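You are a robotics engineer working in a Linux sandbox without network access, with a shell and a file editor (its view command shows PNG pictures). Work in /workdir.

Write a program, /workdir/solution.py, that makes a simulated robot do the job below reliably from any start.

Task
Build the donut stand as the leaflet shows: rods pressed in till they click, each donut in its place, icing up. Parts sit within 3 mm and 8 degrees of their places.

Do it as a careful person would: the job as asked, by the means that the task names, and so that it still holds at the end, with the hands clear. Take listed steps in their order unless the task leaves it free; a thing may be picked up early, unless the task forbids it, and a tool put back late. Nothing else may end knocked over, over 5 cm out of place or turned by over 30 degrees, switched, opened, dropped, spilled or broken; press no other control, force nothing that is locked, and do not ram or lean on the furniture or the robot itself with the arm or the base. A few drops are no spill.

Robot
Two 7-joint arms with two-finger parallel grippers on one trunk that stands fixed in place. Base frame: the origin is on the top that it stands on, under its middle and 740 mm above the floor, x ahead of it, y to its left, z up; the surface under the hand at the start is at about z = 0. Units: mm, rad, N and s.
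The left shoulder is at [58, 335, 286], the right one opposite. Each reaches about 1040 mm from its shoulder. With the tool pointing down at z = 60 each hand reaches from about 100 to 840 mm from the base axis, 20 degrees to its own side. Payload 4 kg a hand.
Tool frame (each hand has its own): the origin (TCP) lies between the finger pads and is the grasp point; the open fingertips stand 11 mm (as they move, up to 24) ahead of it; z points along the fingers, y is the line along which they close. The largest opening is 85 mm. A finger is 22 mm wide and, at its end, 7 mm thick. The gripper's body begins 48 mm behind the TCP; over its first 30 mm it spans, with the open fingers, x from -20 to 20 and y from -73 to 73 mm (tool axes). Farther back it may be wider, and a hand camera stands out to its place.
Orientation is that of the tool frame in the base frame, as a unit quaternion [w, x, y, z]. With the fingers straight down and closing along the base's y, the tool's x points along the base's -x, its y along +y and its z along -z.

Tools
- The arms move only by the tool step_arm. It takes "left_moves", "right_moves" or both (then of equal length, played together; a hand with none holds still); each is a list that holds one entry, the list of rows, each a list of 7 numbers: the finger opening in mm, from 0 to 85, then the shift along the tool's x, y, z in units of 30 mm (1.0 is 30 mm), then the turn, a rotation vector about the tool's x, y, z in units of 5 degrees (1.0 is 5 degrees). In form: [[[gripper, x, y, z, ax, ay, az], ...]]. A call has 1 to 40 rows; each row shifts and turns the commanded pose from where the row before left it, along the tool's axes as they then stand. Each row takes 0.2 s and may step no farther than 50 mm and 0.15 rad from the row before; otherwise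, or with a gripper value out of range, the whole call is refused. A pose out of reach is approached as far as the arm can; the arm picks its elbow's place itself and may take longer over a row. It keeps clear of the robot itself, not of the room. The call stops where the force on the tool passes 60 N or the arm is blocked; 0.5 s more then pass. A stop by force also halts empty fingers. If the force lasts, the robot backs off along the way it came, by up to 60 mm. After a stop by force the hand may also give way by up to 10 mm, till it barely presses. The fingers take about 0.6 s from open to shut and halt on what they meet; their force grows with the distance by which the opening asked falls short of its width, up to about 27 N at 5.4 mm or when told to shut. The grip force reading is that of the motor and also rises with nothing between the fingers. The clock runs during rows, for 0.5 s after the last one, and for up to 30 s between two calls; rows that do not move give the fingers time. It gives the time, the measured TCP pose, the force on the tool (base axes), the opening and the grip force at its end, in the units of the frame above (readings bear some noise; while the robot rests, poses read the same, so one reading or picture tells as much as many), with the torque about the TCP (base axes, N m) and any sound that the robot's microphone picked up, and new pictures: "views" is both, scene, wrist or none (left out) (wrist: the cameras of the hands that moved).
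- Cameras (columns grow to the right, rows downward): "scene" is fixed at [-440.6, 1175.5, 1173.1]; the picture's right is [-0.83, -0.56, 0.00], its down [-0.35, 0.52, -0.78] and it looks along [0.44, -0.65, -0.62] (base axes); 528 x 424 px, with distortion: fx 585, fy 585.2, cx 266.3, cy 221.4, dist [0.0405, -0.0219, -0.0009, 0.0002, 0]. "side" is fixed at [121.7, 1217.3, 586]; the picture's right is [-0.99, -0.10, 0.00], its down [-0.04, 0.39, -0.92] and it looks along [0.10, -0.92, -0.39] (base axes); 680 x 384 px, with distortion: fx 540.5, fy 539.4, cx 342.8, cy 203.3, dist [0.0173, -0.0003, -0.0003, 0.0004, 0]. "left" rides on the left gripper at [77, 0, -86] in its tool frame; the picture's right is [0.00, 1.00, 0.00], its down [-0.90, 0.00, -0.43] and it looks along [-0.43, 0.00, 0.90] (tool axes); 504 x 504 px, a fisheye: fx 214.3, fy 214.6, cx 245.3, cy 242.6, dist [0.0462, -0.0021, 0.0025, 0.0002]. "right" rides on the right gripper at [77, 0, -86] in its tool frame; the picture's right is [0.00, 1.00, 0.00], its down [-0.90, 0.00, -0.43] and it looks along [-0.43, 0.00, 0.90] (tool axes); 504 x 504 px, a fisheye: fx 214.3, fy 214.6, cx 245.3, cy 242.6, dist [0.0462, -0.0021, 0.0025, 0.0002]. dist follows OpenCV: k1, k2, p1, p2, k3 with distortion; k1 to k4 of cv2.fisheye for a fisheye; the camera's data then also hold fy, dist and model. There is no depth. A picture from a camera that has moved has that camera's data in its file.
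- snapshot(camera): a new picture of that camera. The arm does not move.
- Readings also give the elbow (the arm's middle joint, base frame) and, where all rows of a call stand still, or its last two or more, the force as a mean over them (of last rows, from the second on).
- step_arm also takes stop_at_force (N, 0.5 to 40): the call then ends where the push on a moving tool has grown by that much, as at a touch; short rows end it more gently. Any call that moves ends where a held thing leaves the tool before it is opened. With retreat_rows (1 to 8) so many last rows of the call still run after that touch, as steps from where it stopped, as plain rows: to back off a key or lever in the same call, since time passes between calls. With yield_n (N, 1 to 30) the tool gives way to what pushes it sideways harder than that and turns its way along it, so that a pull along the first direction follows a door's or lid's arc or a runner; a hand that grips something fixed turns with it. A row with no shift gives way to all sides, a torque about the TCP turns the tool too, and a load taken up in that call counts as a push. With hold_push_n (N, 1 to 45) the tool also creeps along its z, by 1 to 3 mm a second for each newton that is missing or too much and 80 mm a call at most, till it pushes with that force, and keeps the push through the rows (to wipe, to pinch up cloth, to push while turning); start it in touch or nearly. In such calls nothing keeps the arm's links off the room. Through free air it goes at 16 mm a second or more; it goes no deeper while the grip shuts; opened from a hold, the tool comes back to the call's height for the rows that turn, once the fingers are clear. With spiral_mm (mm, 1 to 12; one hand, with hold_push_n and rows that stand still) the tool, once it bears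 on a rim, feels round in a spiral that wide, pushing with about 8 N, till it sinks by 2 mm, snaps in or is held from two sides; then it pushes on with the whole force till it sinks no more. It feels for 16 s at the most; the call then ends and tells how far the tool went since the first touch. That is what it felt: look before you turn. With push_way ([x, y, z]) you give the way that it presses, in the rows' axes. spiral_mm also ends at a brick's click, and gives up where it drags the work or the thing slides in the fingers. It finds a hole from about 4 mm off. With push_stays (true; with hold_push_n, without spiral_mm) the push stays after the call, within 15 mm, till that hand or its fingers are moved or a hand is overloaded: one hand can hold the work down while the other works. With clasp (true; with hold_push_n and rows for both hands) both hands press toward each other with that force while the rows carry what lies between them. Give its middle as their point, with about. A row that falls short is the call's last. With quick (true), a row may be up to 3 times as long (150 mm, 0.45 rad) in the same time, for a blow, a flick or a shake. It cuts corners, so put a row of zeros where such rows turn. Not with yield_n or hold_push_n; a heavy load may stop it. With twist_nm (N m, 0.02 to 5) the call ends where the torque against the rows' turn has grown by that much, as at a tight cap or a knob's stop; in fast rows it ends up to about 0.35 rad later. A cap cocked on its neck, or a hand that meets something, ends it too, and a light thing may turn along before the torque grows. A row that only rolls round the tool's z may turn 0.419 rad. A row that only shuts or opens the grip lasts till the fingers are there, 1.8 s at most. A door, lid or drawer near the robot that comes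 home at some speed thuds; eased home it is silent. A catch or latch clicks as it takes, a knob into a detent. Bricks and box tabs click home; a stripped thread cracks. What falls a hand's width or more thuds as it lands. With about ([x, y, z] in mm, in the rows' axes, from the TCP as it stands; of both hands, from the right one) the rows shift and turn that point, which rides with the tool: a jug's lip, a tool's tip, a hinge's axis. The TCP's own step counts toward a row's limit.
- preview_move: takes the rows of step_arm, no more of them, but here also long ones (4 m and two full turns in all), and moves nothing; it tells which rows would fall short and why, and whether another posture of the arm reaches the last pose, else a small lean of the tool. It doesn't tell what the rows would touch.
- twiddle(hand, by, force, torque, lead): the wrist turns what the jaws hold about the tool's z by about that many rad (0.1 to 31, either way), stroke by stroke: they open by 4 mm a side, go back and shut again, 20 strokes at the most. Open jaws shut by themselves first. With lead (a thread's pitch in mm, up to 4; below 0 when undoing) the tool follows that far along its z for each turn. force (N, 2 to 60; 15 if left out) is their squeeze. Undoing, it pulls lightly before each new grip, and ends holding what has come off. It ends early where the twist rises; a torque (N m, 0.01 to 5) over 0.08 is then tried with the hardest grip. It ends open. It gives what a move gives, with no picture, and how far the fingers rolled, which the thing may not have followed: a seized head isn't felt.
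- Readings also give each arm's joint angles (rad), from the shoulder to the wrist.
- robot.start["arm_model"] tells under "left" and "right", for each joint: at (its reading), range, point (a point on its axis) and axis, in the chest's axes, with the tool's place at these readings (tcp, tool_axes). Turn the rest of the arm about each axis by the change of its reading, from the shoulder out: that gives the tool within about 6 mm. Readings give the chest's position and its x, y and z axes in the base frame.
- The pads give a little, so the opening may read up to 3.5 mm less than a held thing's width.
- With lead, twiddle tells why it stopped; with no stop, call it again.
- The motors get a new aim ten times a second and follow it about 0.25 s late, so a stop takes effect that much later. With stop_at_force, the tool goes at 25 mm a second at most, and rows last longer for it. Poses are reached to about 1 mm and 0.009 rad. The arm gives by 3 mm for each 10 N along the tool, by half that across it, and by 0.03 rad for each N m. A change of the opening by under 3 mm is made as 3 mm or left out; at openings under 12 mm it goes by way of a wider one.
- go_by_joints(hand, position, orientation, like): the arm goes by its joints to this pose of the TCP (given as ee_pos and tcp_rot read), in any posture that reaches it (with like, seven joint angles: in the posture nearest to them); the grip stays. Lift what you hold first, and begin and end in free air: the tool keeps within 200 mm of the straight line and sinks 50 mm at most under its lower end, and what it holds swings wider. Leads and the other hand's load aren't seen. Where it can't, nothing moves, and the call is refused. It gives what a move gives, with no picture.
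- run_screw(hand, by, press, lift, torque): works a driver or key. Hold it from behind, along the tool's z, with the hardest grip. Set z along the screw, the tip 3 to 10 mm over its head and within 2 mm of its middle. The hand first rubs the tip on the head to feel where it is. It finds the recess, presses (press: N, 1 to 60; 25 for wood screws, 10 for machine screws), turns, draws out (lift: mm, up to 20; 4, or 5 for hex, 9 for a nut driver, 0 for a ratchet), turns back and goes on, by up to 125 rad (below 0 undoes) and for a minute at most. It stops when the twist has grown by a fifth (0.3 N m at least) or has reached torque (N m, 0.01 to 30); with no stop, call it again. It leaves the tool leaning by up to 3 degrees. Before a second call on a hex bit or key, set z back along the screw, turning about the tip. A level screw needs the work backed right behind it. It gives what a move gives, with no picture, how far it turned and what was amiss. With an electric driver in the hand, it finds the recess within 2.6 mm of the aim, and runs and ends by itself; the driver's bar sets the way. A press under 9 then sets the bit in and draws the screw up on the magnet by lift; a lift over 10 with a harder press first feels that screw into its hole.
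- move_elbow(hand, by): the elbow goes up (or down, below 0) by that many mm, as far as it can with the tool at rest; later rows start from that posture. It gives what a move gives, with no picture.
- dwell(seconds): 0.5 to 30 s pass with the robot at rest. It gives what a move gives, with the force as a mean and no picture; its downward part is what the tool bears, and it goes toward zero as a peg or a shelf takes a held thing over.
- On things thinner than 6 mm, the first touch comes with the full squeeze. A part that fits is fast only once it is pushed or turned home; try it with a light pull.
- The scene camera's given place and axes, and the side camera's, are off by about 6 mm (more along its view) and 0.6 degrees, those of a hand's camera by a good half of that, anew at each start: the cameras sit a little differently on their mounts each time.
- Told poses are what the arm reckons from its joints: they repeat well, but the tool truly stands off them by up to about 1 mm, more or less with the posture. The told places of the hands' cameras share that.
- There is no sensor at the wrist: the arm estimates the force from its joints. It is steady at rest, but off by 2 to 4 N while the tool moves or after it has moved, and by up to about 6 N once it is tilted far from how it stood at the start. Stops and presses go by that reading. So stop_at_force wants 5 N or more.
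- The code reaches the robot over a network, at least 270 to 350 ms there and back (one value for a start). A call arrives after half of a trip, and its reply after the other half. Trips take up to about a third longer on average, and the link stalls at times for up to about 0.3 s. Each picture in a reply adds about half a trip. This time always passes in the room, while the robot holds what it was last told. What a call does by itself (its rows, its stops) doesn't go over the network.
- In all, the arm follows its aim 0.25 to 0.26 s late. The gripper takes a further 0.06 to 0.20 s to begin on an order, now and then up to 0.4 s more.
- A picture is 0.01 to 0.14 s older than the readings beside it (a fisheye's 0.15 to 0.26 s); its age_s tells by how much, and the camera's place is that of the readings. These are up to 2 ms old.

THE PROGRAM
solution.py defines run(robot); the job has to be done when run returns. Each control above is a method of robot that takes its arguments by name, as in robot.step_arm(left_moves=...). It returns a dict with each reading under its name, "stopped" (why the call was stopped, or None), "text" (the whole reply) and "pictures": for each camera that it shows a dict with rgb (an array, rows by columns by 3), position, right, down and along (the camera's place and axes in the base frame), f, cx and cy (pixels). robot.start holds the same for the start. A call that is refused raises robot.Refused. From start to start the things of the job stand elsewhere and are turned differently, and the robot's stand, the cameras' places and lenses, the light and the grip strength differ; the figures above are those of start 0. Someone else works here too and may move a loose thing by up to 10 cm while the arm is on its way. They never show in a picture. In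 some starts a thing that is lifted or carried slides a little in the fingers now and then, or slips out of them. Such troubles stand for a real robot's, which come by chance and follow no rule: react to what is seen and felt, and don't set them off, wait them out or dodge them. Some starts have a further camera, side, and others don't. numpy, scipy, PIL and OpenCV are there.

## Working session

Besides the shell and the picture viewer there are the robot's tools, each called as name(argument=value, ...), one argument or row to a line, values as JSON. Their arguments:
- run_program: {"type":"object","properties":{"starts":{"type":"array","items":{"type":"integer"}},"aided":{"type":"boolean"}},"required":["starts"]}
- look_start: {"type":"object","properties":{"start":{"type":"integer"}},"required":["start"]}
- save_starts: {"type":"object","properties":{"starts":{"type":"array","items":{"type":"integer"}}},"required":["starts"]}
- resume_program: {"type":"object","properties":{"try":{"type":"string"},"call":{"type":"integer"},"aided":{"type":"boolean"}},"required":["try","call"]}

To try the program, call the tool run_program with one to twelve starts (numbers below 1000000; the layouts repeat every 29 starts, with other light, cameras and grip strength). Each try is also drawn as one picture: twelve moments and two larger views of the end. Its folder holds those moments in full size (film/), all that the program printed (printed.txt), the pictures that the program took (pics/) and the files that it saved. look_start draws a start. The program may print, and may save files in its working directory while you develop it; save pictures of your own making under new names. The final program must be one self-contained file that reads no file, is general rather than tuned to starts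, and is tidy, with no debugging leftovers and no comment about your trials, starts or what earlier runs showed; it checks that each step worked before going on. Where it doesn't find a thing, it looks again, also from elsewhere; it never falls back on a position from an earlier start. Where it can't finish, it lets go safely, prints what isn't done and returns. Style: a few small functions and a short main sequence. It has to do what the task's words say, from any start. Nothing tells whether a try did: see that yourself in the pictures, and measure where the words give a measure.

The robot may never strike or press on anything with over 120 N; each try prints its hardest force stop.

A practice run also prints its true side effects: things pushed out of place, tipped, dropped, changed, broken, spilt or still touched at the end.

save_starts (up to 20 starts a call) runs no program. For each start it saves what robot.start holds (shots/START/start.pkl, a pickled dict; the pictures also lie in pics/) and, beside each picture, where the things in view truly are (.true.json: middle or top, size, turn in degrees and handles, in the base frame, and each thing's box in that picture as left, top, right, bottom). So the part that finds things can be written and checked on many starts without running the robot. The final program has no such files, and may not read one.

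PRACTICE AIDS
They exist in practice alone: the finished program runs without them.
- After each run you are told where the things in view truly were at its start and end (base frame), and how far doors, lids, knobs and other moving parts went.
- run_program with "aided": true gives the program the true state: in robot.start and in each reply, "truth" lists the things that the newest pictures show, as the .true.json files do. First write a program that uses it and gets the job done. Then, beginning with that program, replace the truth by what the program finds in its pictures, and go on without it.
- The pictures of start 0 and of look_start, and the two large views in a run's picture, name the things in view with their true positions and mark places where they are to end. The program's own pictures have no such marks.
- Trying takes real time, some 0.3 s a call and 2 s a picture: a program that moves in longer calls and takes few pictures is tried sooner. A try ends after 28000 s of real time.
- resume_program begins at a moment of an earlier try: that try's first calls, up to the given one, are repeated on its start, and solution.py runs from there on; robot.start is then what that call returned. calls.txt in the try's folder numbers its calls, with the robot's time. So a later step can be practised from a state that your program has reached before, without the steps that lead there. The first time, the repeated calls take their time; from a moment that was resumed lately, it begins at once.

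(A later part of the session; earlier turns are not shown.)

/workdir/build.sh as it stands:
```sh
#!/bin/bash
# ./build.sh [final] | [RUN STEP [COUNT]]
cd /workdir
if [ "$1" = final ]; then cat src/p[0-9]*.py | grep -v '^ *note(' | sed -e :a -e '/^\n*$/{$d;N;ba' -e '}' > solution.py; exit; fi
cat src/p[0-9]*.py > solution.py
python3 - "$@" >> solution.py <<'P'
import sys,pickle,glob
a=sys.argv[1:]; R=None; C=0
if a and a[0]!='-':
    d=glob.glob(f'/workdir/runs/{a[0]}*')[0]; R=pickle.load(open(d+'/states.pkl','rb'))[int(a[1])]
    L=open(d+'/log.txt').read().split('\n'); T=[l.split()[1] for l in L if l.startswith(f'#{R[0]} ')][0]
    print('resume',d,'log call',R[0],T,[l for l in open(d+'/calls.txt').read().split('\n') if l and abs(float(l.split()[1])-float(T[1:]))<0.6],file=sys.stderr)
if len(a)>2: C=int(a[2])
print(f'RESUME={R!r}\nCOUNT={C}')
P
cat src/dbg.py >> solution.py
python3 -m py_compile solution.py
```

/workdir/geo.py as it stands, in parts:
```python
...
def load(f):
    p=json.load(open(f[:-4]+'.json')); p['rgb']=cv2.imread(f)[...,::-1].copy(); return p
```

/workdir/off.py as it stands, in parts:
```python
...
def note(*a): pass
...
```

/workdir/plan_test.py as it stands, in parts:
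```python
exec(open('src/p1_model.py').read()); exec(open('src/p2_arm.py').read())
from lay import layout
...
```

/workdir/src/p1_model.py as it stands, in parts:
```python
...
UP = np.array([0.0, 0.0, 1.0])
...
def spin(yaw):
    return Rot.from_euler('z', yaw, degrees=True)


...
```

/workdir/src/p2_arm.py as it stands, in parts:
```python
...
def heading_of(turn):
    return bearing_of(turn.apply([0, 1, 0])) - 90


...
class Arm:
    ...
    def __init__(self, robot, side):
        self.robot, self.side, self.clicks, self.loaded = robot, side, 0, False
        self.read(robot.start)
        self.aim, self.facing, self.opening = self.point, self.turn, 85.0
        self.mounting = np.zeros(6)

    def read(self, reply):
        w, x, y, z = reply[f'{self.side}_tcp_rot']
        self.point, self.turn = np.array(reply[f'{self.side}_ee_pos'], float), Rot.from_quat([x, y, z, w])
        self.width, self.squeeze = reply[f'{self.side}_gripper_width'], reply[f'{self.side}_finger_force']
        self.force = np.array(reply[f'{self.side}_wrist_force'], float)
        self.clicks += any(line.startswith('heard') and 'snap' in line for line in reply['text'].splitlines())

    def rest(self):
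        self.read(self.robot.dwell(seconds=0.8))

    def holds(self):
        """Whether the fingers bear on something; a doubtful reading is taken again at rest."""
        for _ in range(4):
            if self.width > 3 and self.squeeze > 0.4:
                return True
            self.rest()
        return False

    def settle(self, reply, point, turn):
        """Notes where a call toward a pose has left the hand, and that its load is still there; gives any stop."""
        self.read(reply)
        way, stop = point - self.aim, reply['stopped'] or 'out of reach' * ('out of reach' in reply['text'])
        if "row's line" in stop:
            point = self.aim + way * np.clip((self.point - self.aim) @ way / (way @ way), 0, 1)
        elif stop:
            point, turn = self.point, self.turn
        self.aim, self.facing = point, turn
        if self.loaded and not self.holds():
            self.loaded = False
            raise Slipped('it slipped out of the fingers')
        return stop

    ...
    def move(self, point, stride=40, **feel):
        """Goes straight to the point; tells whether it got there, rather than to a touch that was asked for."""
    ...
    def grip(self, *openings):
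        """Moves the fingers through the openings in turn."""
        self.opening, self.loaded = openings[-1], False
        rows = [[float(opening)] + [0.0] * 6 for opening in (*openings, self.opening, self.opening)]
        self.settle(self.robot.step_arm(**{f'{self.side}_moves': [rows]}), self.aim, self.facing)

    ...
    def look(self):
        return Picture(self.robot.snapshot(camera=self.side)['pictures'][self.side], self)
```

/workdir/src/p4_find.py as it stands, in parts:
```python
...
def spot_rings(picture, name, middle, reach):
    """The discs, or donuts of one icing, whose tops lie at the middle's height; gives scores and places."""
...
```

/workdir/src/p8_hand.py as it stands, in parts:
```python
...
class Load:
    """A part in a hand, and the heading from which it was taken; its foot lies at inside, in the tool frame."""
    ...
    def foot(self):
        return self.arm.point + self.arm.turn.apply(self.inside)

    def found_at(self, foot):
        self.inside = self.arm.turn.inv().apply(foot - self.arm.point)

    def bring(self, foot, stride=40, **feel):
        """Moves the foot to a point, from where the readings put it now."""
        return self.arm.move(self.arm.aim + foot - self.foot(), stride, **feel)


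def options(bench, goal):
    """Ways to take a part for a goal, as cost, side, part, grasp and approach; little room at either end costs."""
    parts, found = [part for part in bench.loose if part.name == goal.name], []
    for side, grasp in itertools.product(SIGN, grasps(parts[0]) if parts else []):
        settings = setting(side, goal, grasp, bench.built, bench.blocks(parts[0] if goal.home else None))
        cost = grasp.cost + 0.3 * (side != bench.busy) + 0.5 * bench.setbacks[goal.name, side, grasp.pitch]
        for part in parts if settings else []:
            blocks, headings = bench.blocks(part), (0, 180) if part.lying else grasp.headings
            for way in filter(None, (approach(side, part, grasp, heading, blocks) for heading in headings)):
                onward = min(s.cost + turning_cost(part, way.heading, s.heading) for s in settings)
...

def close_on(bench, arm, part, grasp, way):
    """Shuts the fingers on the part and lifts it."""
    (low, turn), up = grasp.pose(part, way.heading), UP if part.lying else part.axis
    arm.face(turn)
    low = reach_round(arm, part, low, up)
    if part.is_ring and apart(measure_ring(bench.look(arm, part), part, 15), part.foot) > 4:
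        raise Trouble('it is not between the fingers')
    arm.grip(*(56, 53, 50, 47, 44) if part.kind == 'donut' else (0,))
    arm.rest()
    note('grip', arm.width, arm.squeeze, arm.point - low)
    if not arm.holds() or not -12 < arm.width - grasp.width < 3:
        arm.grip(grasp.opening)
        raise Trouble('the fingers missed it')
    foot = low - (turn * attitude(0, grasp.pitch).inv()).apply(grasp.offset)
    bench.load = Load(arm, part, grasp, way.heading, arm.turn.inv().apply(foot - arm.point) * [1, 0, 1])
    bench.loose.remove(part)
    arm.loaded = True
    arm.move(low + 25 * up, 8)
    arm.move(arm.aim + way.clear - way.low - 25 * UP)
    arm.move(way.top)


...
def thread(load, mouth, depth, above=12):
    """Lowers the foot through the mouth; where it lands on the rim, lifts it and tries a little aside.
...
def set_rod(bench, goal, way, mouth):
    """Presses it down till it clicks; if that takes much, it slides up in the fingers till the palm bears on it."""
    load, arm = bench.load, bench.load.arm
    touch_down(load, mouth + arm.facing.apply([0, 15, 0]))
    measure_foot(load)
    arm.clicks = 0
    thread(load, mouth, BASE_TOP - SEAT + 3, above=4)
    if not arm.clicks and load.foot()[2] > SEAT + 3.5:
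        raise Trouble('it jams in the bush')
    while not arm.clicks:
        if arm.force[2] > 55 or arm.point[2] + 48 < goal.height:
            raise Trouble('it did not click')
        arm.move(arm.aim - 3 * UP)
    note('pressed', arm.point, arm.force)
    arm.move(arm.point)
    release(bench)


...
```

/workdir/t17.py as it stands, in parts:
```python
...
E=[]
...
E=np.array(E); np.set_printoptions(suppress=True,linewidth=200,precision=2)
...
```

```bash
cd /workdir && cat src/p3_picture.py src/p4_find.py src/p5_edges.py
```

```text
# ---------------------------------------------------------------- pictures


class Picture:
    """A hand camera's picture, with what the hand and other things hide in it."""

    def __init__(self, shot, arm):
        self.shot, self.mounting = shot, arm.mounting
        rgb = cv2.GaussianBlur(shot['rgb'].astype(np.float32), (0, 0), 0.6)
        grey = (rgb.min(2) > 0.72 * rgb.max(2)) & (rgb.min(2) > 80) & (rgb.max(2) < 245)
        tint = np.median(rgb[grey] / rgb[grey].mean(1, keepdims=True), 0)
        self.rgb = np.maximum(rgb / tint.astype(np.float32), rgb * (rgb > 245))
        self.open = np.zeros(rgb.shape[:2], np.uint8)
        cv2.circle(self.open, (round(shot['cx']), round(shot['cy'])), 240, 1, -1)
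        for piece in gripper(arm.width):
            self.hide(arm.point + arm.turn.apply(piece))

    def pose(self, mounting=None):
        """The camera's place and axes, corrected by its mounting error (mm, degrees)."""
        error = self.mounting if mounting is None else mounting
        axes = np.array([self.shot['right'], self.shot['down'], self.shot['along']], float)
        return self.shot['position'] + error[:3] @ axes, Rot.from_rotvec(-error[3:], degrees=True).as_matrix() @ axes

    def project(self, points, mounting=None):
        place, axes = self.pose(mounting)
        local = (points - place) @ axes.T
        off = np.hypot(local[..., 0], local[..., 1]) + 1e-9
        angle = np.arctan2(off, local[..., 2])
        bent = angle * np.polyval([*self.shot['dist'][::-1], 1], np.minimum(angle, 1.6) ** 2) / off
        return local[..., :2] * bent[..., None] * [self.shot['f'], self.shot['fy']] + [self.shot['cx'], self.shot['cy']]

    def hide(self, points):
        cv2.fillConvexPoly(self.open, cv2.convexHull(self.project(points).round().astype(np.int32)), 0)

    def behind(self, parts):
        """Marks what the parts hide."""
        for part in parts:
            for shell in part.shells():
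                self.hide(shell)
        return self

    def read(self, pixels):
        """Colours at the pixels, and whether each is in plain view."""
        grid = pixels.reshape(-1, pixels.shape[-2], 2).astype(np.float32)
        values = cv2.remap(self.rgb, grid, None, cv2.INTER_LINEAR)
        seen = cv2.remap(self.open, grid, None, cv2.INTER_NEAREST) > 0
        return values.reshape(*pixels.shape[:-1], -1), seen.reshape(pixels.shape[:-1])

    def plan(self, middle, reach, cell):
        """The level plane round the middle as seen from above: its points, colours and what is seen."""
        ticks = np.arange(-reach, reach + cell / 2, cell)
        points = middle + np.stack([*np.meshgrid(ticks, ticks), np.zeros((len(ticks),) * 2)], -1)
        return points, *self.read(self.project(points))


# ---------------------------------------------------------------- finding things by colour

# log red/green, log blue/green, least and most brightness
COLOURS = {
    'strawberry': (0.5, 0.13, 90, 300), 'vanilla': (0.06, -0.12, 110, 300), 'chocolate': (0.41, -0.21, 40, 190),
    'disc': (0.23, -0.38, 105, 300), 'rack': (0.2, -0.14, 35, 135),
}


def field(x0, x1, y0, y1, pitch=6):
    xs, ys = (np.linspace(a, b, int((b - a) / pitch) + 1) for a, b in ((x0, x1), (y0, y1)))
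    return np.array([(x, y, 0) for x in xs for y in ys])


def border(x0, x1, y0, y1, pitch=6):
    points = field(x0, x1, y0, y1, pitch)
    return points[np.isin(points[:, 0], (x0, x1)) | np.isin(points[:, 1], (y0, y1))]


def likeness(rgb, name):
    """How much each pixel looks like the named thing, 0 to 1; glare may have paled its colour."""
    *hue, least, most = COLOURS[name]
    logs, bright, hue = np.log(rgb + 3), rgb.max(-1), np.array(hue)
    colour = logs[..., ::2] - logs[..., 1:2]
    depth = np.clip(colour @ hue / (hue @ hue), np.interp(bright, [225, 265], [1, 0.65]), 1.3)
    off = np.linalg.norm(colour - depth[..., None] * hue, axis=-1) / (0.055 + 0.13 * np.linalg.norm(hue))
    return np.clip(1.6 - off, 0, 1) * np.clip(np.minimum(bright - least, most - bright) / 20, 0, 1)


def search(picture, layers, marks, middle, reach, yaws=(0,), cell=3.0):
    """Scores a pattern of marks (points, layer, weight) at all places; gives places, scores and yaws."""
    half = int(max(np.linalg.norm(points, axis=1).max() for points, _, _ in marks) / cell) + 2
    places, rgb, seen = picture.plan(middle, (round(reach / cell) + half) * cell, cell)
    maps = np.dstack(layers(rgb, seen)).astype(np.float32)
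    scores = []
    for yaw in yaws:
        kernel = np.zeros((2 * half + 1, 2 * half + 1, maps.shape[2]), np.float32)
        for points, layer, weight in marks:
            x, y, _ = (spin(yaw).apply(points) / cell + half).round().astype(int).T
            np.add.at(kernel, (y, x, layer), weight / len(points))
        scores.append(cv2.matchTemplate(maps, kernel, cv2.TM_CCORR))
    places = places[half:-half, half:-half]
    on_bench = (places[..., 0] > 40) & (places[..., 0] < 470)
    return places, np.max(scores, 0) * on_bench, np.array(yaws)[np.argmax(scores, 0)]


def best_frame(places, scores, yaws):
    best = np.unravel_index(scores.argmax(), scores.shape)
    return scores[best], np.array([*places[best][:2], yaws[best]], float)


def spot_base(picture, middle, reach, yaws=range(0, 360, 3)):
    """A white slab with three dark bushes and a dark slot; gives a score and its frame."""
    bushes = np.vstack([circle(3, 6) + [*bush, 0] for bush in BUSHES.values()])
    marks = [(field(-135, 135, -35, 55, 15), 0, 0.5), (border(-138, 138, -62, 61), 0, 1.0),
             (border(-153, 153, -76, 76), 0, -0.6), (field(-34, 34, -54, -48, 3), 0, -0.5), (bushes, 0, -0.4)]
    return best_frame(*search(picture, lambda rgb, seen: [np.where(seen, np.minimum(rgb[..., 2] / 210, 1), 0.6)],
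                              marks, np.array([*middle[:2], BASE_TOP]), reach, yaws))


def spot_rack(picture, middle, reach, yaws=range(0, 360, 4)):
    """A dark wooden board, at first with three oak discs across it; gives a score and its frame."""
    discs = np.vstack([circle(16, 10) + [x, 0, 0] for x in (-75, 0, 75)])
    marks = [(field(-95, 95, -130, 78, 15), 0, 0.5), (border(-98, 98, -134, 81), 0, 0.5),
             (border(-112, 112, -148, 95), 0, -0.5), (discs, 1, 0.5)]
    return best_frame(*search(picture, lambda rgb, seen: [likeness(rgb, 'rack') * seen, likeness(rgb, 'disc') * seen],
                              marks, np.array([*middle[:2], RACK_TOP + 3]), reach, yaws))


def spot_rings(picture, name, middle, reach):
    """The discs, or donuts of one icing, whose tops lie at the middle's height; gives scores and places."""
    body = np.vstack([circle(radius, 36) for radius in (11, 15, 19, 22, 24)])
    marks = [(body, 0, 1.0), (np.vstack([circle(30, 36), circle(34, 36)]), 0, -1.0), (circle(1.5, 4), 0, -0.25)]
    places, scores, _ = search(picture, lambda rgb, seen: [np.where(seen, likeness(cv2.medianBlur(rgb, 5), name), 0.2)],
                               marks, middle, reach, cell=1.5)
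    scores = cv2.GaussianBlur(scores, (0, 0), 1)
    peaks = (scores == cv2.dilate(scores, np.ones((35, 35)))) & (scores > 0.3)
    return sorted(zip(scores[peaks], places[peaks]), key=lambda found: -found[0])


def brass(rgb):
    return np.clip(2 * np.log((rgb[..., 0] + rgb[..., 1] + 10) / (2 * rgb[..., 2] + 10)) - 0.8, 0, 1)


def spot_rod_top(picture, rod):
    """The end of a standing rod, which may glare; gives a score and its place."""
    def layers(rgb, seen):
        return [np.where(seen, np.maximum(brass(rgb), np.clip((rgb[..., 1] - 215) / 30, 0, 0.8)), 0.2)]

    tip, sight = circle(1, 16)[circle(1, 16)[:, 0] > 0], rod.along(1) - picture.pose()[0]
    sides = np.vstack([field(-16, 0, y, y, 1) for y in (-5.5, 5.5)])
    marks = [(field(-16, 0, -2.5, 2.5, 1), 0, 0.65), (sides, 0, -0.65), (2.5 * tip, 0, 0.35), (5.5 * tip, 0, -0.35)]
    score, frame = best_frame(*search(picture, layers, marks, rod.along(1), 22,
                                      bearing_of(sight) + np.arange(-30, 31, 10), 0.7))
    return score, np.array([*frame[:2], rod.along(1)[2]]) + unit(sight * [1, 1, 0])


def spot_lying_rod(picture, length, middle, reach, yaws=range(0, 180, 3), cell=2.0):
    """A brass bar at the middle's height; gives a score and its frame."""
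    rim = border(-length / 2 - 4, length / 2 + 4, -8, 8, 2)
    marks = [(field(2 - length / 2, length / 2 - 2, -2.5, 2.5, 1), 0, 1.0),
             (rim[abs(rim[:, 1]) == 8], 0, -0.8), (rim[abs(rim[:, 1]) < 3], 0, -0.2)]
    return best_frame(*search(picture, lambda rgb, seen: [np.where(seen, brass(rgb), 0.1)],
                              marks, middle, reach, yaws, cell))


# ---------------------------------------------------------------- measuring things by their edges


def round_edge(centre, radius, count=24):
    """An edge as rows of a point, its outward way and its way along."""
    out = circle(1, count)
    return np.stack([centre + radius * out, out, np.cross(UP, out)], 1)


def straight_edge(start, end, out, pitch=4):
    start, end = np.array(start, float), np.array(end, float)
    points = np.linspace(start, end, int(np.linalg.norm(end - start) / pitch) + 3)[1:-1]
    return np.stack(np.broadcast_arrays(points, np.array(out, float), unit(end - start)), 1)


def square_edge(x0, x1, y0, y1, z, pitch=4):
    return np.vstack([straight_edge((x0, y, z), (x1, y, z), (0, s, 0), pitch) for y, s in ((y0, -1), (y1, 1))] +
                     [straight_edge((x, y0, z), (x, y1, z), (s, 0, 0), pitch) for x, s in ((x0, -1), (x1, 1))])


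def placed(edge, pose):
    """The edge moved to a pose: x, y, yaw and a rise."""
    moved = edge @ spin(pose[2]).as_matrix().T
    moved[:, 0] += [pose[0], pose[1], pose[3]]
    return moved


def faces_camera(edge, pose, picture):
    """For each point of a slab's top edge, whether the side face under it is turned to the camera."""
    moved = placed(edge, pose)
    return ((picture.pose()[0] - moved[:, 0]) * moved[:, 1]).sum(1) > 0


def outline(part, picture):
    """The edge of a round part as the camera sees it, in the part's own frame."""
    edge = round_edge([0, 0, 0], 1, 48)
    out = edge[:, 1]
    sight = part.foot + part.width / 2 * out + min(part.height, 22) / 2 * UP - picture.pose()[0]
    normal = unit(out - UP * (out * sight).sum(1, keepdims=True) / sight[:, 2:])
    if part.kind == 'donut':
        bulge = np.array([10.5, 10.5, 13])
        edge[:, 0] = 16 * out + 13 * UP + unit(normal * bulge) * bulge
    elif part.kind == 'rod':
        edge[:, 0] = 3.3 * out
    else:
        edge[:, 0] = part.width / 2 * out + UP * min(part.height, 22) * (normal[:, 2:] > 0)
    edge[:, 1] = normal
    return edge[normal[:, 2] < 0] if part.kind == 'rod' else edge


def trace(picture, edge, reach, rise):
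    """Finds the edge in the picture, up to reach pixels across it: pixels, normals, and which are sound.

    Across it, outward, the colours weighted by rise grow; with no rise any change of colour counts."""
    pixels = picture.project(edge[:, 0])
    normals = unit(picture.project(edge[:, 0] + 0.1 * edge[:, 2]) - pixels)[:, ::-1] * [1, -1]
    normals *= np.sign(((picture.project(edge[:, 0] + 0.1 * edge[:, 1]) - pixels) * normals).sum(1))[:, None]
    steps = np.arange(-reach - 1, reach + 1.1, 0.5)
    rgb, seen = picture.read(pixels[:, None] + steps[:, None] * normals[:, None])
    change = rgb[:, 4:] - rgb[:, :-4]
    change = np.linalg.norm(change, axis=2) / 1.7 if rise is None else change @ rise
    best = change[:, 1:-1].argmax(1) + 1
    before, peak, after = (change[np.arange(len(best)), best + k] for k in (-1, 0, 1))
    offset = steps[best + 2] + 0.25 * (before - after) / np.minimum(before - 2 * peak + after, -1e-6)
    sound = (peak > 14) & (peak >= before) & (peak >= after)
    return pixels + offset[:, None] * normals, normals, sound & seen.all(1), seen.all(1)


def misfit(picture, edge, traced, mounting=None):
    pixels, normals, sound, _ = traced
    return ((picture.project(edge[sound, 0], mounting) - pixels[sound]) * normals[sound]).sum(1)


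def fit(picture, edges, guess, leeway, reaches=(5, 3, 2)):
    """Fits a thing's edges (edge, rise, weight) from a guessed pose that may be off by about leeway.

    Gives the pose and the share of the edge in view that was found."""
    guess, leeway = np.array(guess, float), np.array(leeway, float)
    pose, edges = guess, [edge for edge in edges if len(edge[0])]
    for reach in reaches:
        traces = [trace(picture, placed(edge, pose), reach, rise) for edge, rise, _ in edges]

        def errors(shift):
            return [misfit(picture, placed(edge, guess + shift * leeway), traced) * weight
                    for (edge, _, weight), traced in zip(edges, traces)]

        shift = least_squares(lambda s: np.concatenate([*errors(s), 0.5 * s]), (pose - guess) / leeway,
                              loss='soft_l1' if reach > 2 else 'cauchy', f_scale=0.5, x_scale=1 / leeway).x
        pose = guess + shift * leeway
    found = sum((abs(error) < 0.9 * weight).sum() for error, (_, _, weight) in zip(errors(shift), edges))
    return pose, found / max(sum(traced[3].sum() for traced in traces), 0.2 * sum(len(e[0]) for e in edges))


BRASS_EDGE = np.vstack([square_edge(-38.7, 38.7, SLOT[1] - 6.7, SLOT[1] + 6.7, BASE_TOP, 3)] +
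                       [round_edge([*bush, BASE_TOP], 8.3) for bush in BUSHES.values()])
BASE_EDGE = square_edge(-144.2, 144.2, -66.85, 66.85, BASE_TOP, 6)
RACK_EDGE = square_edge(-104.3, 104.3, -138.7, 89.2, RACK_TOP)
RED, GREEN, BLUE = np.eye(3)


def calibrate(pictures, frames):
    """The camera's mounting error and the base's frame, from views of the base's brass from several sides."""
    traces = [trace(p, placed(BRASS_EDGE, pose), 2, BLUE) for p, pose in zip(pictures, frames)]

    def errors(x):
        mounting, frame, slips = x[:6], x[6:9], x[9:].reshape(-1, 4)
        views = [misfit(picture, placed(BRASS_EDGE, np.append(frame, 0) + slip * [1, 1, 0.15, 1]), traced, mounting)
                 for picture, traced, slip in zip(pictures, traces, slips)]
        return np.concatenate([*views, 1.0 * x[9:], 0.15 * mounting[:3], 1.0 * mounting[3:]])

    start = np.concatenate([np.zeros(6), frames[0][:3], np.zeros(4 * len(pictures))])
    start = least_squares(errors, start).x
    x = least_squares(errors, start, loss='soft_l1', f_scale=0.5).x
    return x[:6], x[6:9]
```

```bash
cd /workdir && cat src/p6_plan.py src/p7_job.py; cat t17.py dg2.py lg.sh seg.sh crop.py
```

```text
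# ---------------------------------------------------------------- choosing how to take and set a part

ROBOT_BLOCKS = [(0, 0, 0, 0, 0, 58, 80), (-20, 0, 0, 95, 34, 0, 110), (-100, 0, 0, 100, 0, 25, 2000),
                (60, 330, 0, 0, 0, 56, 400), (60, -330, 0, 0, 0, 56, 400)]
ALL_ROUND = tuple(range(0, 360, 20))
FINIAL_PITCHES = (0, -12, 12, -24, 24, -34)


@dataclass
class Grasp:
    """A way to hold a part. The offset leads from its foot to the TCP, with x along the camera's heading."""
    pitch: float
    offset: np.ndarray
    width: float
    slack: float
    headings: tuple = ALL_ROUND
    cost: float = 0.0

    @property
    def opening(self):
        return min(85, self.width + self.slack)

    def pose(self, part, heading):
        """The TCP and the tool's turn at the part; for a lying rod, heading 180 makes the other end its foot."""
        if part.lying and heading:
            part, heading = Part(part.name, part.along(1), part.yaw + 180, -part.axis), 0
        return part.foot + part.axes(heading).apply(self.offset), part.axes(heading) * attitude(0, self.pitch)


@dataclass
class Approach:
    """A vertical way down to a part or its place: from top by clear to low."""
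    cost: float
    heading: float
    turn: Rot
    top: np.ndarray
    clear: np.ndarray
    low: np.ndarray

    def reached_by(self, arm):
        """Brings the hand to clear, if it can go on from there."""
        return arm.jump(self.top, self.turn, [self.clear, self.low]) and arm.move(self.clear)


def tip_offset(pitch, width, above, along=0.0):
    """The offset that brings the pads' lowest corners so far above the part's foot."""
    lean = np.radians(abs(pitch))
    return np.array([along - pitch / 7, 0, above + fingertip(width) * np.cos(lean) + 11 * np.sin(lean)])


def grasps(part):
    if part.lying:
        return [Grasp(p, [2.5, 0, part.height / 2 + shift] - attitude(0, p).apply([-11, 0, 24]), 8, 14,
                      cost=abs(p - 45) / 40 + abs(shift) / 30) for p in (45, 55, 35) for shift in (0, -15, 15)]
    if part.kind == 'rod':
        return [Grasp(p, part.height * UP - attitude(0, p).apply([-0.6 * p, 0, -43]), 8, 30, cost=abs(p) / 20)
                for p in (0, -10, 10, -20, 20)]
    if part.kind == 'finial':
        return [Grasp(p, tip_offset(p, 23, 4), 23, 14, (askew, 180 + askew), abs(p) / 50 + abs(askew) / 60)
                for p in FINIAL_PITCHES for askew in (0, -12, 12, -22, 22)]
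    if part.kind == 'sign':
        faces = [Grasp(p, tip_offset(p, 6, 25, -np.sign(p) * end), 6, 10, (0, 180))
                 for p, end in ((14, 29), (20, 29), (20, 22), (26, 22), (32, 15), (35, 18)) for p in (p, -p)]
        return faces + [Grasp(p, tip_offset(p, 72, 26), 72, 13, (90, 270)) for p in (12, 20, 30, 36, -30, -38)]
    above = 2 if part.kind == 'disc' else 5
    return [Grasp(p, tip_offset(p, part.width, above), part.width, 13, cost=cost)
            for p, cost in ((-36, 0), (-28, 0.1), (0, 0.2), (-15, 0.3))]


def gap_at(point, turn, opening, blocks):
    """How far the hand stays from the blocks and from the leaflet that leans at the back of the bench."""
    points = point + turn.apply(hull(opening))
    leaflet = 0.85 * (435 + 0.6 * points[:, 2] - points[:, 0])
    return min(clearance(points, blocks), leaflet[points[:, 2] < 275].min(initial=100))


def approach(side, part, grasp, heading, blocks):
    """The approach to the part from a heading, or None where the arm or the hand has no room."""
    low, turn = grasp.pose(part, heading)
    tops = [(apart(block, low), block[6]) for block in blocks if block[6] < 300] + [(0, part.along(1)[2])]
    clear = low + UP * max(60, max(top for distance, top in tops if distance < 130) + 15 - part.foot[2])
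    top = aloft(side, clear, turn, max(160, *(top for _, top in tops)) + 60 + grasp.offset[2])
    room = best_posture(side, [top, clear, low], turn)[1]
    other_arm = (85, -480 * SIGN[side], 0, 10, 150, 75, 2000)
    gap = gap_at(low, turn, grasp.opening, [*blocks, other_arm]) if room > -0.04 else 0
    return Approach(6 / (gap + 1) + 0.15 / (room + 0.1), heading, turn, top, clear, low) if gap > 1.5 else None


def let_go_early(goal, grasp, rod):
    """How far above its place a ring must be let go, so that the rod does not reach the hand."""
    points = grasp.offset + attitude(0, grasp.pitch).apply(hull(grasp.width))
    roof = points[np.hypot(points[:, 0], points[:, 1]) < 8, 2].min(initial=500)
    return max(0.0, rod.foot[2] + rod.height + 6 - roof - goal.foot[2])


def setting(side, goal, grasp, built, blocks):
    """The approaches to a part's place."""
    rods = [part for part in built if part.kind == 'rod' and apart(part.foot, goal.foot) < 10]
    early = let_go_early(goal, grasp, rods[0]) if goal.is_ring and rods else 0
    raised = Part(goal.name, goal.foot + early * UP, goal.yaw)
    ways = [way for heading in grasp.headings if (way := approach(side, raised, grasp, heading, blocks))]
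    for way in ways:
        way.cost += early / 25
    return ways


def turning_cost(part, taken, set_down):
    """Finials must keep their front; the sign reads the same from both sides."""
    return 0 if taken == set_down else {'finial': np.inf, 'sign': 3}.get(part.kind, 0)


# ---------------------------------------------------------------- the bench


class Bench:
    """What is known of the bench: the base, the rack, the loose parts and those that are built in."""

    def __init__(self, robot):
        self.arms = {side: Arm(robot, side) for side in SIGN}
        self.base = self.rack = self.busy = self.load = None
        self.loose, self.built, self.fences, self.tray = [], [], [], []
        self.setbacks = collections.Counter()

    def use(self, side):
        """Gives the arm, with the other out of its way."""
        if self.busy != side:
            self.arms['left' if side == 'right' else 'right'].park()
        self.busy = side
        return self.arms[side]

    def blocks(self, without=None):
        """What the hand has to keep clear of, as it goes for a part."""
        parts = [part for part in self.loose + self.built if part is not without]
        slabs = [(*self.base, 144, 67, 0, BASE_TOP), (*at(self.rack, [0, -25, 0])[:2], self.rack[2], 104, 114, 0, RACK_TOP)]
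        slabs = [slab for slab in slabs if without and max(without.along(0.5)[2], self.floor(without.foot)) < slab[6]]
        return ROBOT_BLOCKS + self.fences + slabs + [block for part in parts for block in part.blocks()]

    def look(self, arm, without=None):
        """A picture in which what the parts hide is marked."""
        return arm.look().behind(part for part in self.loose + self.built if part is not without)

    def floor(self, place):
        """The height of what a ring lies on."""
        for frame, edge in ((self.rack, RACK_EDGE), (self.base, BASE_EDGE)):
            local, corners = within(frame, place), edge[:, 0]
            if (local > corners.min(0))[:2].all() and (local < corners.max(0))[:2].all():
                return corners[0, 2]
        return TRAY_TOP if not self.tray or min(apart(place, spot) for spot in self.tray) < 62 else 0.0

    def in_rack(self, name):
        return Part(name, at(self.rack, KIT[name][3]), self.rack[2])

    def goal(self, name, place):
        """The part as it is to sit."""
        kind = KIT[name][0]
        foot = at(self.base, [*BUSHES.get(place, SLOT), SEAT if kind in ('rod', 'sign') else BASE_TOP])
        pile = [part for part in self.built if apart(part.foot, foot) < 10]
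        if kind == 'finial':
            foot[2] = pile[0].foot[2] + pile[0].height - CAP_DEPTH
        elif kind in ('disc', 'donut'):
            foot[2] += sum(part.height for part in pile[1:])
        return Part(name, foot, self.base[2])

    def move_frame(self, which, frame, riders):
        """Takes a new frame for the base or the rack; what stands on it goes along."""
        old = getattr(self, which)
        for part in riders:
            part.foot = at(frame, within(old, part.foot))
            part.yaw += frame[2] - old[2]
        setattr(self, which, np.array(frame[:3]))


def calibration_views(bench, side):
    """Poses above the base from well spread headings, as pairs of a high and a low point."""
    middle, chosen = at(bench.base, [0, 0, BASE_TOP]), []
    for pitch, count in ((0, 3), (-30, 2)):
        views = []
        for yaw in range(0, 360, 15):
            turn = attitude(yaw, pitch)
            low = aloft(side, middle - turn.apply([50, 0, 110]), turn, 0)
            high = aloft(side, low, turn, 250)
            if (turn.inv().apply(middle - low)[0] > 20 and best_posture(side, [high, low], turn)[1] > 0.1
                    and min(gap_at(p, turn, 85, bench.blocks()) for p in (low, (low + high) / 2)) > 20):
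                views.append((yaw, turn, high, low))
        chosen += max(itertools.combinations(views, min(count, len(views))), key=lambda group: min(
            (abs((a[0] - b[0] + 180) % 360 - 180) for a, b in itertools.combinations(group, 2)), default=0))
    return chosen


def calibrate_arm(bench, side):
    arm, pictures, poses = bench.use(side), [], []
    for _, turn, high, low in calibration_views(bench, side):
        if not (arm.swing(high, turn, [low]) and arm.reaches([low])):
            continue
        for point in ([high, low] if not pictures else [low]):
            arm.move(point)
            picture = arm.look()
            frame = spot_base(picture, bench.base, 120)[1]
            pose, share = fit(picture, [(BRASS_EDGE, BLUE, 1)], [*frame, 0], [4, 4, 2, 4])
            if share > 0.6:
                pictures.append(picture)
                poses.append(pose)
        arm.move(high)
    if len(pictures) > 1:
        arm.mounting[:], bench.base = calibrate(pictures, poses)
    note('calibrated', side, len(pictures), arm.mounting, bench.base)


def look_over(bench):
    """Pictures of the whole bench from high above: each time round there are more, from other places."""
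    pictures = []
    for x, shift in ((330, 0), (260, 150), (400, -150)):
        for side, y in (('right', -620), ('right', -200), ('left', 220)):
            arm = bench.use(side)
            if arm.jump(np.array([x, y + shift, 330.0]), attitude(180)):
                pictures.append(arm.look().behind(bench.built))
        yield pictures


def clearest(spot, pictures):
    return max((spot(p, [270, p.pose()[0][1]], 260) for p in pictures), key=lambda found: found[0])


def find_rings(bench, pictures, name):
    """The discs or donuts of a kind that are not yet built in, each as seen from nearest above."""
    floor, rise = (RACK_TOP, 11) if name == 'disc' else (TRAY_TOP, 21)
    found = []
    for picture in pictures:
        camera = picture.pose()[0]
        for score, place in spot_rings(picture, name, np.array([270, camera[1], floor + rise]), 300):
            ground = bench.floor(place)
            place = camera + (place - camera) * (ground + rise - camera[2]) / (place[2] - camera[2])
            found += [(score - apart(place, camera) / 1500, place - rise * UP)] if score > 0.47 else []
    parts = []
    for _, foot in sorted(found, key=lambda f: -f[0]):
        if all(apart(foot, part.foot) > 40 for part in parts):
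            parts.append(Part(name, foot))
    return parts[:3 - sum(part.name == name for part in bench.built)]


def take_stock(bench, pictures):
    """Finds the loose parts anew; tells whether all are there."""
    done = [part.name for part in bench.built]
    bench.loose = [bench.in_rack(name) for name, (*_, home) in KIT.items() if home and name not in done]
    for name in ('disc', 'chocolate', 'strawberry', 'vanilla'):
        bench.loose += find_rings(bench, pictures, name)
    note('stock', bench.rack, len(bench.loose) + len(bench.built))
    return len(bench.loose) + len(bench.built) == len(STEPS)


def survey(bench):
    """Finds everything from high above and calibrates both cameras on the base."""
    for arm in bench.arms.values():
        arm.rise()
    for pictures in look_over(bench):
        (base_score, bench.base), (rack_score, bench.rack) = (clearest(s, pictures) for s in (spot_base, spot_rack))
        note('survey', base_score, rack_score)
        if take_stock(bench, pictures) and base_score > 0.5 and rack_score > 0.75:
            break
    if base_score < 0.4 or rack_score < 0.6:
        raise Trouble('the base or the rack is not to be seen')
    left = max(part.foot[1] for part in bench.loose)
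    right = at(bench.rack, RACK_EDGE[:, 0])[:, 1].min()
    bench.fences = [(300, left + 295, 0, 500, 200, 0, 100), (300, right - 230, 0, 500, 200, 0, 70)]
    for side in SIGN:
        calibrate_arm(bench, side)
    bench.rack = clearest(spot_rack, pictures)[1]
    take_stock(bench, pictures)
    bench.tray = [part.foot for part in bench.loose if part.kind == 'donut']


from vt import *
exec(open('src/p6_plan.py').read())
E=[]
for f in sorted(glob.glob('runs/02[038]*/data.pkl')):
    D=pickle.load(open(f,'rb'))
    for k,d in enumerate(D):
        if not d['step'] or KIT[d['step'][0]][0] not in('donut','disc') or not 40<d['width']<57 or not 130<d['point'][2]<260: continue
        name=d['step'][0]; R=Rot.from_quat(d['turn']); h=heading_of(R); p=round(-np.degrees(np.arccos(min(1,-R.apply(UP)[2]))))
        T=[t for t in d['truth'] if name in t['name'] and np.linalg.norm(t['centre']-d['point'])<45]
        w=KIT[name][1]; foot=d['point']-spin(h).apply(tip_offset(p,w,2 if name=='disc' else 5)); P=pic(d); part=Part(name,foot)
        found=spot_rings(P,name,foot+UP*min(part.height,21),10)
        if not T: print(f[5:17],k,name,'absent',[round(s,2) for s,_ in found]); continue
        true=np.array(T[0]['centre'])-part.height/2*UP
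        if not found: print(f[5:17],k,name,'MISSED',(true-foot).round(1)); continue
        g=Part(name,np.array([*found[0][1][:2],foot[2]]))
        r=[]
        for lz in (0.3,4):
            pose,share=fit(P,[(outline(g,P),None,1)],[*g.foot[:2],0,g.foot[2]],[2,2,0.01,lz],(4,2)); r+=[*spin(-h).apply(pose[[0,1,3]]-true),share]
        E.append((name=='disc',p,found[0][0],*spin(-h).apply(foot-true),*spin(-h).apply(g.foot-true)[:2],*r))
E=np.array(E); np.set_printoptions(suppress=True,linewidth=200,precision=2)
print('disc pitch score | nominal xyz | spot xy | fit xyz share | fitz xyz share')
for disc in (0,1):
    S=E[E[:,0]==disc]; print(len(S))
    for q in (0,5,50,95,100): print(q,np.percentile(S,q,axis=0)[1:])
print(E[(np.hypot(E[:,3],E[:,4])>3)|(abs(E[:,5])>3)|(np.hypot(E[:,8],E[:,9])>2)])
import sys,glob,re,pickle,numpy as np
from scipy.spatial.transform import Rotation as Rot
def hd(q):
    x,y,_=Rot.from_quat(q).apply([0,1,0]); return np.degrees(np.arctan2(-x,y))
for f in sorted(glob.glob(f'/workdir/runs/{sys.argv[1]}*/log.txt')):
    L=open(f).read().split('\n'); D=pickle.load(open(f.replace('log.txt','data.pkl'),'rb')); print(f.split('/')[3])
    for i,l in enumerate(L):
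        if ' take ' in l: tk=l.split()[3:8]
        if ' grip ' in l and tk[3]=='54':
            n=int(l.split()[0][1:]); k=max(k for k,d in enumerate(D) if d['n']<=n); d=D[k]; R=Rot.from_quat(d['turn'])
            t=min([t for t in d['truth'] if 'donut' in t['name']],key=lambda t:np.linalg.norm(t['centre']-d['point']))
            c=Rot.from_euler('z',-hd(d['turn']),degrees=True).apply(t['centre']-d['point'])
            j=i-1
            while 'ring' not in L[j]: j-=1
            seq=[re.search(r' w (\S+) (\S+)',x).groups()+('!'*('left the' in x),) for x in L[j:i+4] if ' w ' in x]
            e=D[k+1]; c2=''
            if e['width']<52:
                u=min([t for t in e['truth'] if 'donut' in t['name']],key=lambda t:np.linalg.norm(t['centre']-e['point'])); c2=f"-> {Rot.from_euler('z',-hd(e['turn']),degrees=True).apply(u['centre']-e['point']).round(1)} t{u['tilt']:.0f}"
            print(tk[0][:4],tk[1][0],tk[2],'rel%4.0f'%((hd(d['turn'])-t['yaw'])%36),c.round(1),' '.join(f'{a[:4]}/{b[:-1]}{x}' for a,b,x in seq),c2,np.round(t['centre'][:2]))
#!/bin/bash
# short log of the last (or given) run
cd /workdir; L=$(ls -d runs/${1:-*}* | tail -1); echo $L
grep -v ' \. dwel\| \. step\|picture\| \. go_b\| \. preview every' $L/log.txt | cut -c1-${2:-200}; grep 'heard' $L/log.txt | grep -v snap | cut -c1-200; tail -n 3 $L/log.txt | cut -c1-300; cat $L/printed.txt
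#!/bin/bash
# seg.sh RUN FROM TO : log lines by call number
awk -v a=$2 -v b=$3 '{n=substr($1,2)+0} n>=a && n<=b' /workdir/runs/$1*/log.txt | grep -v 'preview every' | sed -E 's/ (-?[0-9]\.[0-9] ){7}e[0-9]+//; s/stopped in row/stop/; s/the force on the tool changed by as much as was asked/force/; s/ \((right|left) hand\)//' | cut -c1-${4:-170}
# crop.py RUN k1,k2,... [half] [scale] [cols] : crops round a point ahead of the TCP
import sys
from vt import *
from PIL import Image
D=data(sys.argv[1]); ks=[int(k) for k in sys.argv[2].split(',')]
half=int(sys.argv[3]) if len(sys.argv)>3 else 100; sc=float(sys.argv[4]) if len(sys.argv)>4 else 2; cols=int(sys.argv[5]) if len(sys.argv)>5 else 4
ims=[]
for k in ks:
    d=D[k]; p=pic(d); u,v=p.project(d['point']+Rot.from_quat(d['turn']).apply([0,0,50])).astype(int)
    u=np.clip(u,half,504-half); v=np.clip(v,half,504-half)
    im=(255*(d['pic']['rgb'][v-half:v+half,u-half:u+half]/255.)**0.8).astype(np.uint8)
    im=cv2.resize(im,None,fx=sc,fy=sc,interpolation=cv2.INTER_CUBIC); cv2.putText(im,str(k),(4,18),0,0.6,(255,255,0),2); ims.append(im)
Image.fromarray(mont(ims,min(cols,len(ims)))).save('v/a.png')
```

```bash
cd /workdir && cp -r src src_v5 && cat >> t17.py <<'E'
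S=E[E[:,0]==0]
nom,spot,fitx,fitz=S[:,3],S[:,6],S[:,8],S[:,12]
for nm,m in (('spot',spot),('fit',fitx),('fitz',fitz)):
    print(nm,'bias',m.mean().round(2),'sd',m.std().round(2))
    for w in (0,0.3,0.5,0.7,1):
        e=(1-w)*(nom-0.7)+w*m; print('  ',w,np.percentile(e,[0,2,50,98,100]).round(1),e.std().round(2))
E
python3 t17.py | tail -40
```

```text
 [  0.   -36.     0.35   0.86  -0.13   0.46  -2.3   -2.96  -0.96  -2.25   0.47   0.38  -0.6   -1.51  -0.58   0.44]
 [  0.   -36.     0.52   0.15  -0.04   0.06  -3.19   0.24  -2.41  -0.12   0.07   0.15  -2.21  -1.08   3.18   0.19]
 [  0.   -36.     0.62   0.19   0.38   0.86  -3.08  -0.39  -3.06  -1.38   0.85   0.22  -1.83  -0.91  -3.66   0.35]
 [  0.   -36.     0.72   0.14   0.18   1.56  -1.66  -0.93  -1.49  -2.74   1.52   0.32  -1.58  -2.86   1.72   0.35]
 [  0.   -36.     0.61   3.51  -0.11   1.06  -0.66  -0.89   0.01  -0.79  -0.74   0.61   0.01  -0.72  -1.     0.52]
 [  0.   -36.     0.67   1.26   0.4    0.46  -0.04   2.08   0.65   1.92   0.44   0.5    0.14   1.15  -1.25   0.48]
 [  0.   -36.     0.57   1.44   0.32   0.76  -0.64   0.77   1.13   1.78  -1.94   0.25   0.61   1.86  -3.22   0.34]
 [  0.   -36.     0.37   0.09   0.07   4.46   0.12   2.19   0.59   2.22   1.96   0.42   0.84   1.52  -0.56   0.58]
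 [  0.   -36.     0.68   0.13  -0.29   1.26  -0.71   0.95  -0.8    2.44   1.25   0.68  -0.81   2.45   1.32   0.71]
 [  0.   -28.     0.71   2.04  -0.23  -8.93   1.67   1.22   3.26   0.26  -7.69   0.55   3.3    0.36  -7.45   0.58]
 [  0.   -36.     0.49   0.95  -0.34   0.36   0.95  -0.34   1.3   -1.83   0.35   0.3    1.38  -1.91   0.66   0.3 ]
 [  0.   -36.     0.64   2.99   0.21  -0.14   0.27   1.47   0.87   0.05  -0.19   0.61   0.65  -0.54  -1.64   0.58]
 [  0.   -36.     0.42   2.69   0.01   5.06  -0.04   1.27  -0.17   2.39   4.95   0.45  -0.27   2.27   4.06   0.48]
 [  0.   -36.     0.65  -1.46   0.7    0.76  -0.87   2.08  -0.04   2.09   0.66   0.38  -0.36   1.85  -1.14   0.47]
 [  0.   -36.     0.64  -0.44   0.16   0.26  -1.79  -0.49  -1.78  -1.73   0.19   0.13  -1.78  -1.05  -0.81   0.23]
 [  0.   -28.     0.53   0.33  -0.88   1.17  -2.34   1.15  -1.18   2.13  -2.96   0.26  -0.84   2.15  -3.59   0.29]
 [  0.   -36.     0.7   -0.15   0.14   1.16  -1.44   0.92  -1.49   1.87   1.16   0.16  -1.76   1.13  -3.76   0.19]
 [  0.   -36.     0.75  -0.75   0.45   0.36  -1.24   1.87  -0.26   2.1    2.29   0.53  -0.23   2.1    2.69   0.53]
 [  0.   -36.     0.52   0.7    0.27  13.36  -2.61  -0.27  -2.15   0.07  13.37   0.26  -2.14   0.08  13.36   0.26]
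 [  0.   -36.     0.62   1.57   0.12   0.56  -1.09   1.5   -1.01   3.17   0.54   0.39  -1.37   1.98  -2.82   0.47]
 [  0.   -28.     0.63   4.63  -0.23   0.77  -0.06   0.47   0.33   0.36   0.72   0.37   0.17   0.29  -0.13   0.33]
 [  0.   -36.     0.54  -1.23  -0.95   1.06  -1.23  -0.95  -1.39  -2.36   1.15   0.31  -1.73  -2.83   3.26   0.41]]
spot bias -0.44 sd 0.98
   0 [-2.2 -1.9  0.   2.2  3.9] 1.0
   0.3 [-1.8 -1.7 -0.1  1.7  2.7] 0.86
   0.5 [-1.9 -1.6 -0.1  1.5  1.9] 0.82
   0.7 [-2.4 -1.8 -0.1  1.4  1.6] 0.85
   1 [-3.2 -2.5 -0.4  1.3  1.8] 0.98
fit bias 0.07 sd 0.98
   0 [-2.2 -1.9  0.   2.2  3.9] 1.0
   0.3 [-1.8 -1.5  0.1  1.9  2.9] 0.85
   0.5 [-1.8 -1.5  0.2  1.6  2.3] 0.81
   0.7 [-2.3 -1.6  0.1  1.4  2.7] 0.84
   1 [-3.1 -2.   0.   1.5  3.3] 0.98
fitz bias 0.04 sd 0.96
   0 [-2.2 -1.9  0.   2.2  3.9] 1.0
   0.3 [-1.9 -1.5  0.1  1.9  2.8] 0.85
   0.5 [-1.8 -1.4  0.2  1.5  2.3] 0.81
   0.7 [-1.8 -1.5  0.1  1.4  2.7] 0.83
   1 [-2.2 -1.8  0.   1.6  3.3] 0.96
```

```bash
cd /workdir && python3 - <<'E'
import re
def sub(f,a,b,n=1):
    s=open(f).read(); assert s.count(a)>=1,(f,a); open(f,'w').write(s.replace(a,b) if n==0 else s.replace(a,b,n))
A='src/p2_arm.py'
sub(A,"self.robot, self.side, self.clicks, self.loaded = robot, side, 0, False","self.robot, self.side, self.clicks, self.load = robot, side, 0, None")
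sub(A,'''    def rest(self):
        self.read(self.robot.dwell(seconds=0.8))
''','''    def rest(self):
        """Waits a moment; gives the grip force."""
        self.read(self.robot.dwell(seconds=0.8))
        return self.squeeze
''')
sub(A,'''        for _ in range(4):
            if self.width > 3 and self.squeeze > 0.4:
                return True
            self.rest()
        return False
''','''        return self.width > 3 and (self.squeeze > 0.4 or any(self.rest() > 0.4 for _ in range(3)))
''')
sub(A,'''        if self.loaded and not self.holds():
            self.loaded = False
''','''        if self.load and not self.load.is_there():
            self.load = None
''')
sub(A,"self.opening, self.loaded = openings[-1], False","self.opening, self.load = openings[-1], None")
H='src/p8_hand.py'
sub(H,'''        return self.arm.move(self.arm.aim + foot - self.foot(), stride, **feel)
''','''        return self.arm.move(self.arm.aim + foot - self.foot(), stride, **feel)

    def sightings(self):
        """Where a donut shows between the fingers."""
        if self.part.kind != 'donut':
            return []
        return [place for _, place in spot_rings(self.arm.look(), self.part.name, self.foot() + 21 * UP, 10)]

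    def is_there(self):
        """A donut is held so lightly that it may be seen where it is not felt."""
        return self.arm.holds() or bool(self.sightings())
''')
sub(H,'''def close_on(bench''','''def shut_gently(arm):
    """Shuts on a donut no farther than it takes to feel it."""
    for opening in (49, 47.5, 46):
        arm.grip(opening + 9, opening + 6, opening + 3, opening)
        felt = np.mean([arm.rest() for _ in range(4)])
        note('felt', opening, arm.width, felt)
        if felt > 0.7:
            break


def close_on(bench''')
sub(H,'''    arm.grip(*(56, 53, 50, 47, 44) if part.kind == 'donut' else (0,))
    arm.rest()
''','''    if part.kind == 'donut':
        shut_gently(arm)
    else:
        arm.grip(0)
        arm.rest()
''')
sub(H,'''    bench.load = Load(arm, part''','''    bench.load = arm.load = Load(arm, part''')
sub(H,'''    arm.loaded = True
''','')
sub(H,'''    load, arm = bench.load, bench.load.arm
    try:
        thread(load, mouth, mouth[2] - (way''','''    load, arm = bench.load, bench.load.arm
    ahead = spin(heading_of(arm.turn)).apply([1, 0, 0])
    for place in load.sightings()[:1]:
        note('sighted', (place - load.foot()) @ ahead)
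        load.found_at(load.foot() + 0.5 * ((place - load.foot()) @ ahead) * ahead)
    try:
        thread(load, mouth, mouth[2] - (way''')
sub('src/p9_main.py','arm.loaded','arm.load',0)
sub('src/p6_plan.py',"above = 2 if part.kind == 'disc' else 5","above = 2 if part.kind == 'disc' else 3")
E
grep -n "loaded" src/*.py; ./build.sh - 0 0
```

```text
(no output)
```

```bash
cd /workdir && python3 - <<'E'
f='src/p2_arm.py'; s=open(f).read()
s=s.replace('''        return self.width > 3 and (self.squeeze > 0.4 or any(self.rest() > 0.4 for _ in range(3)))
''','''        return (self.squeeze > 0.4 or any(self.rest() > 0.4 for _ in range(3))) and self.width > 3
''')
open(f,'w').write(s)
E
./build.sh - 0 0
```

```text
(no output)
```

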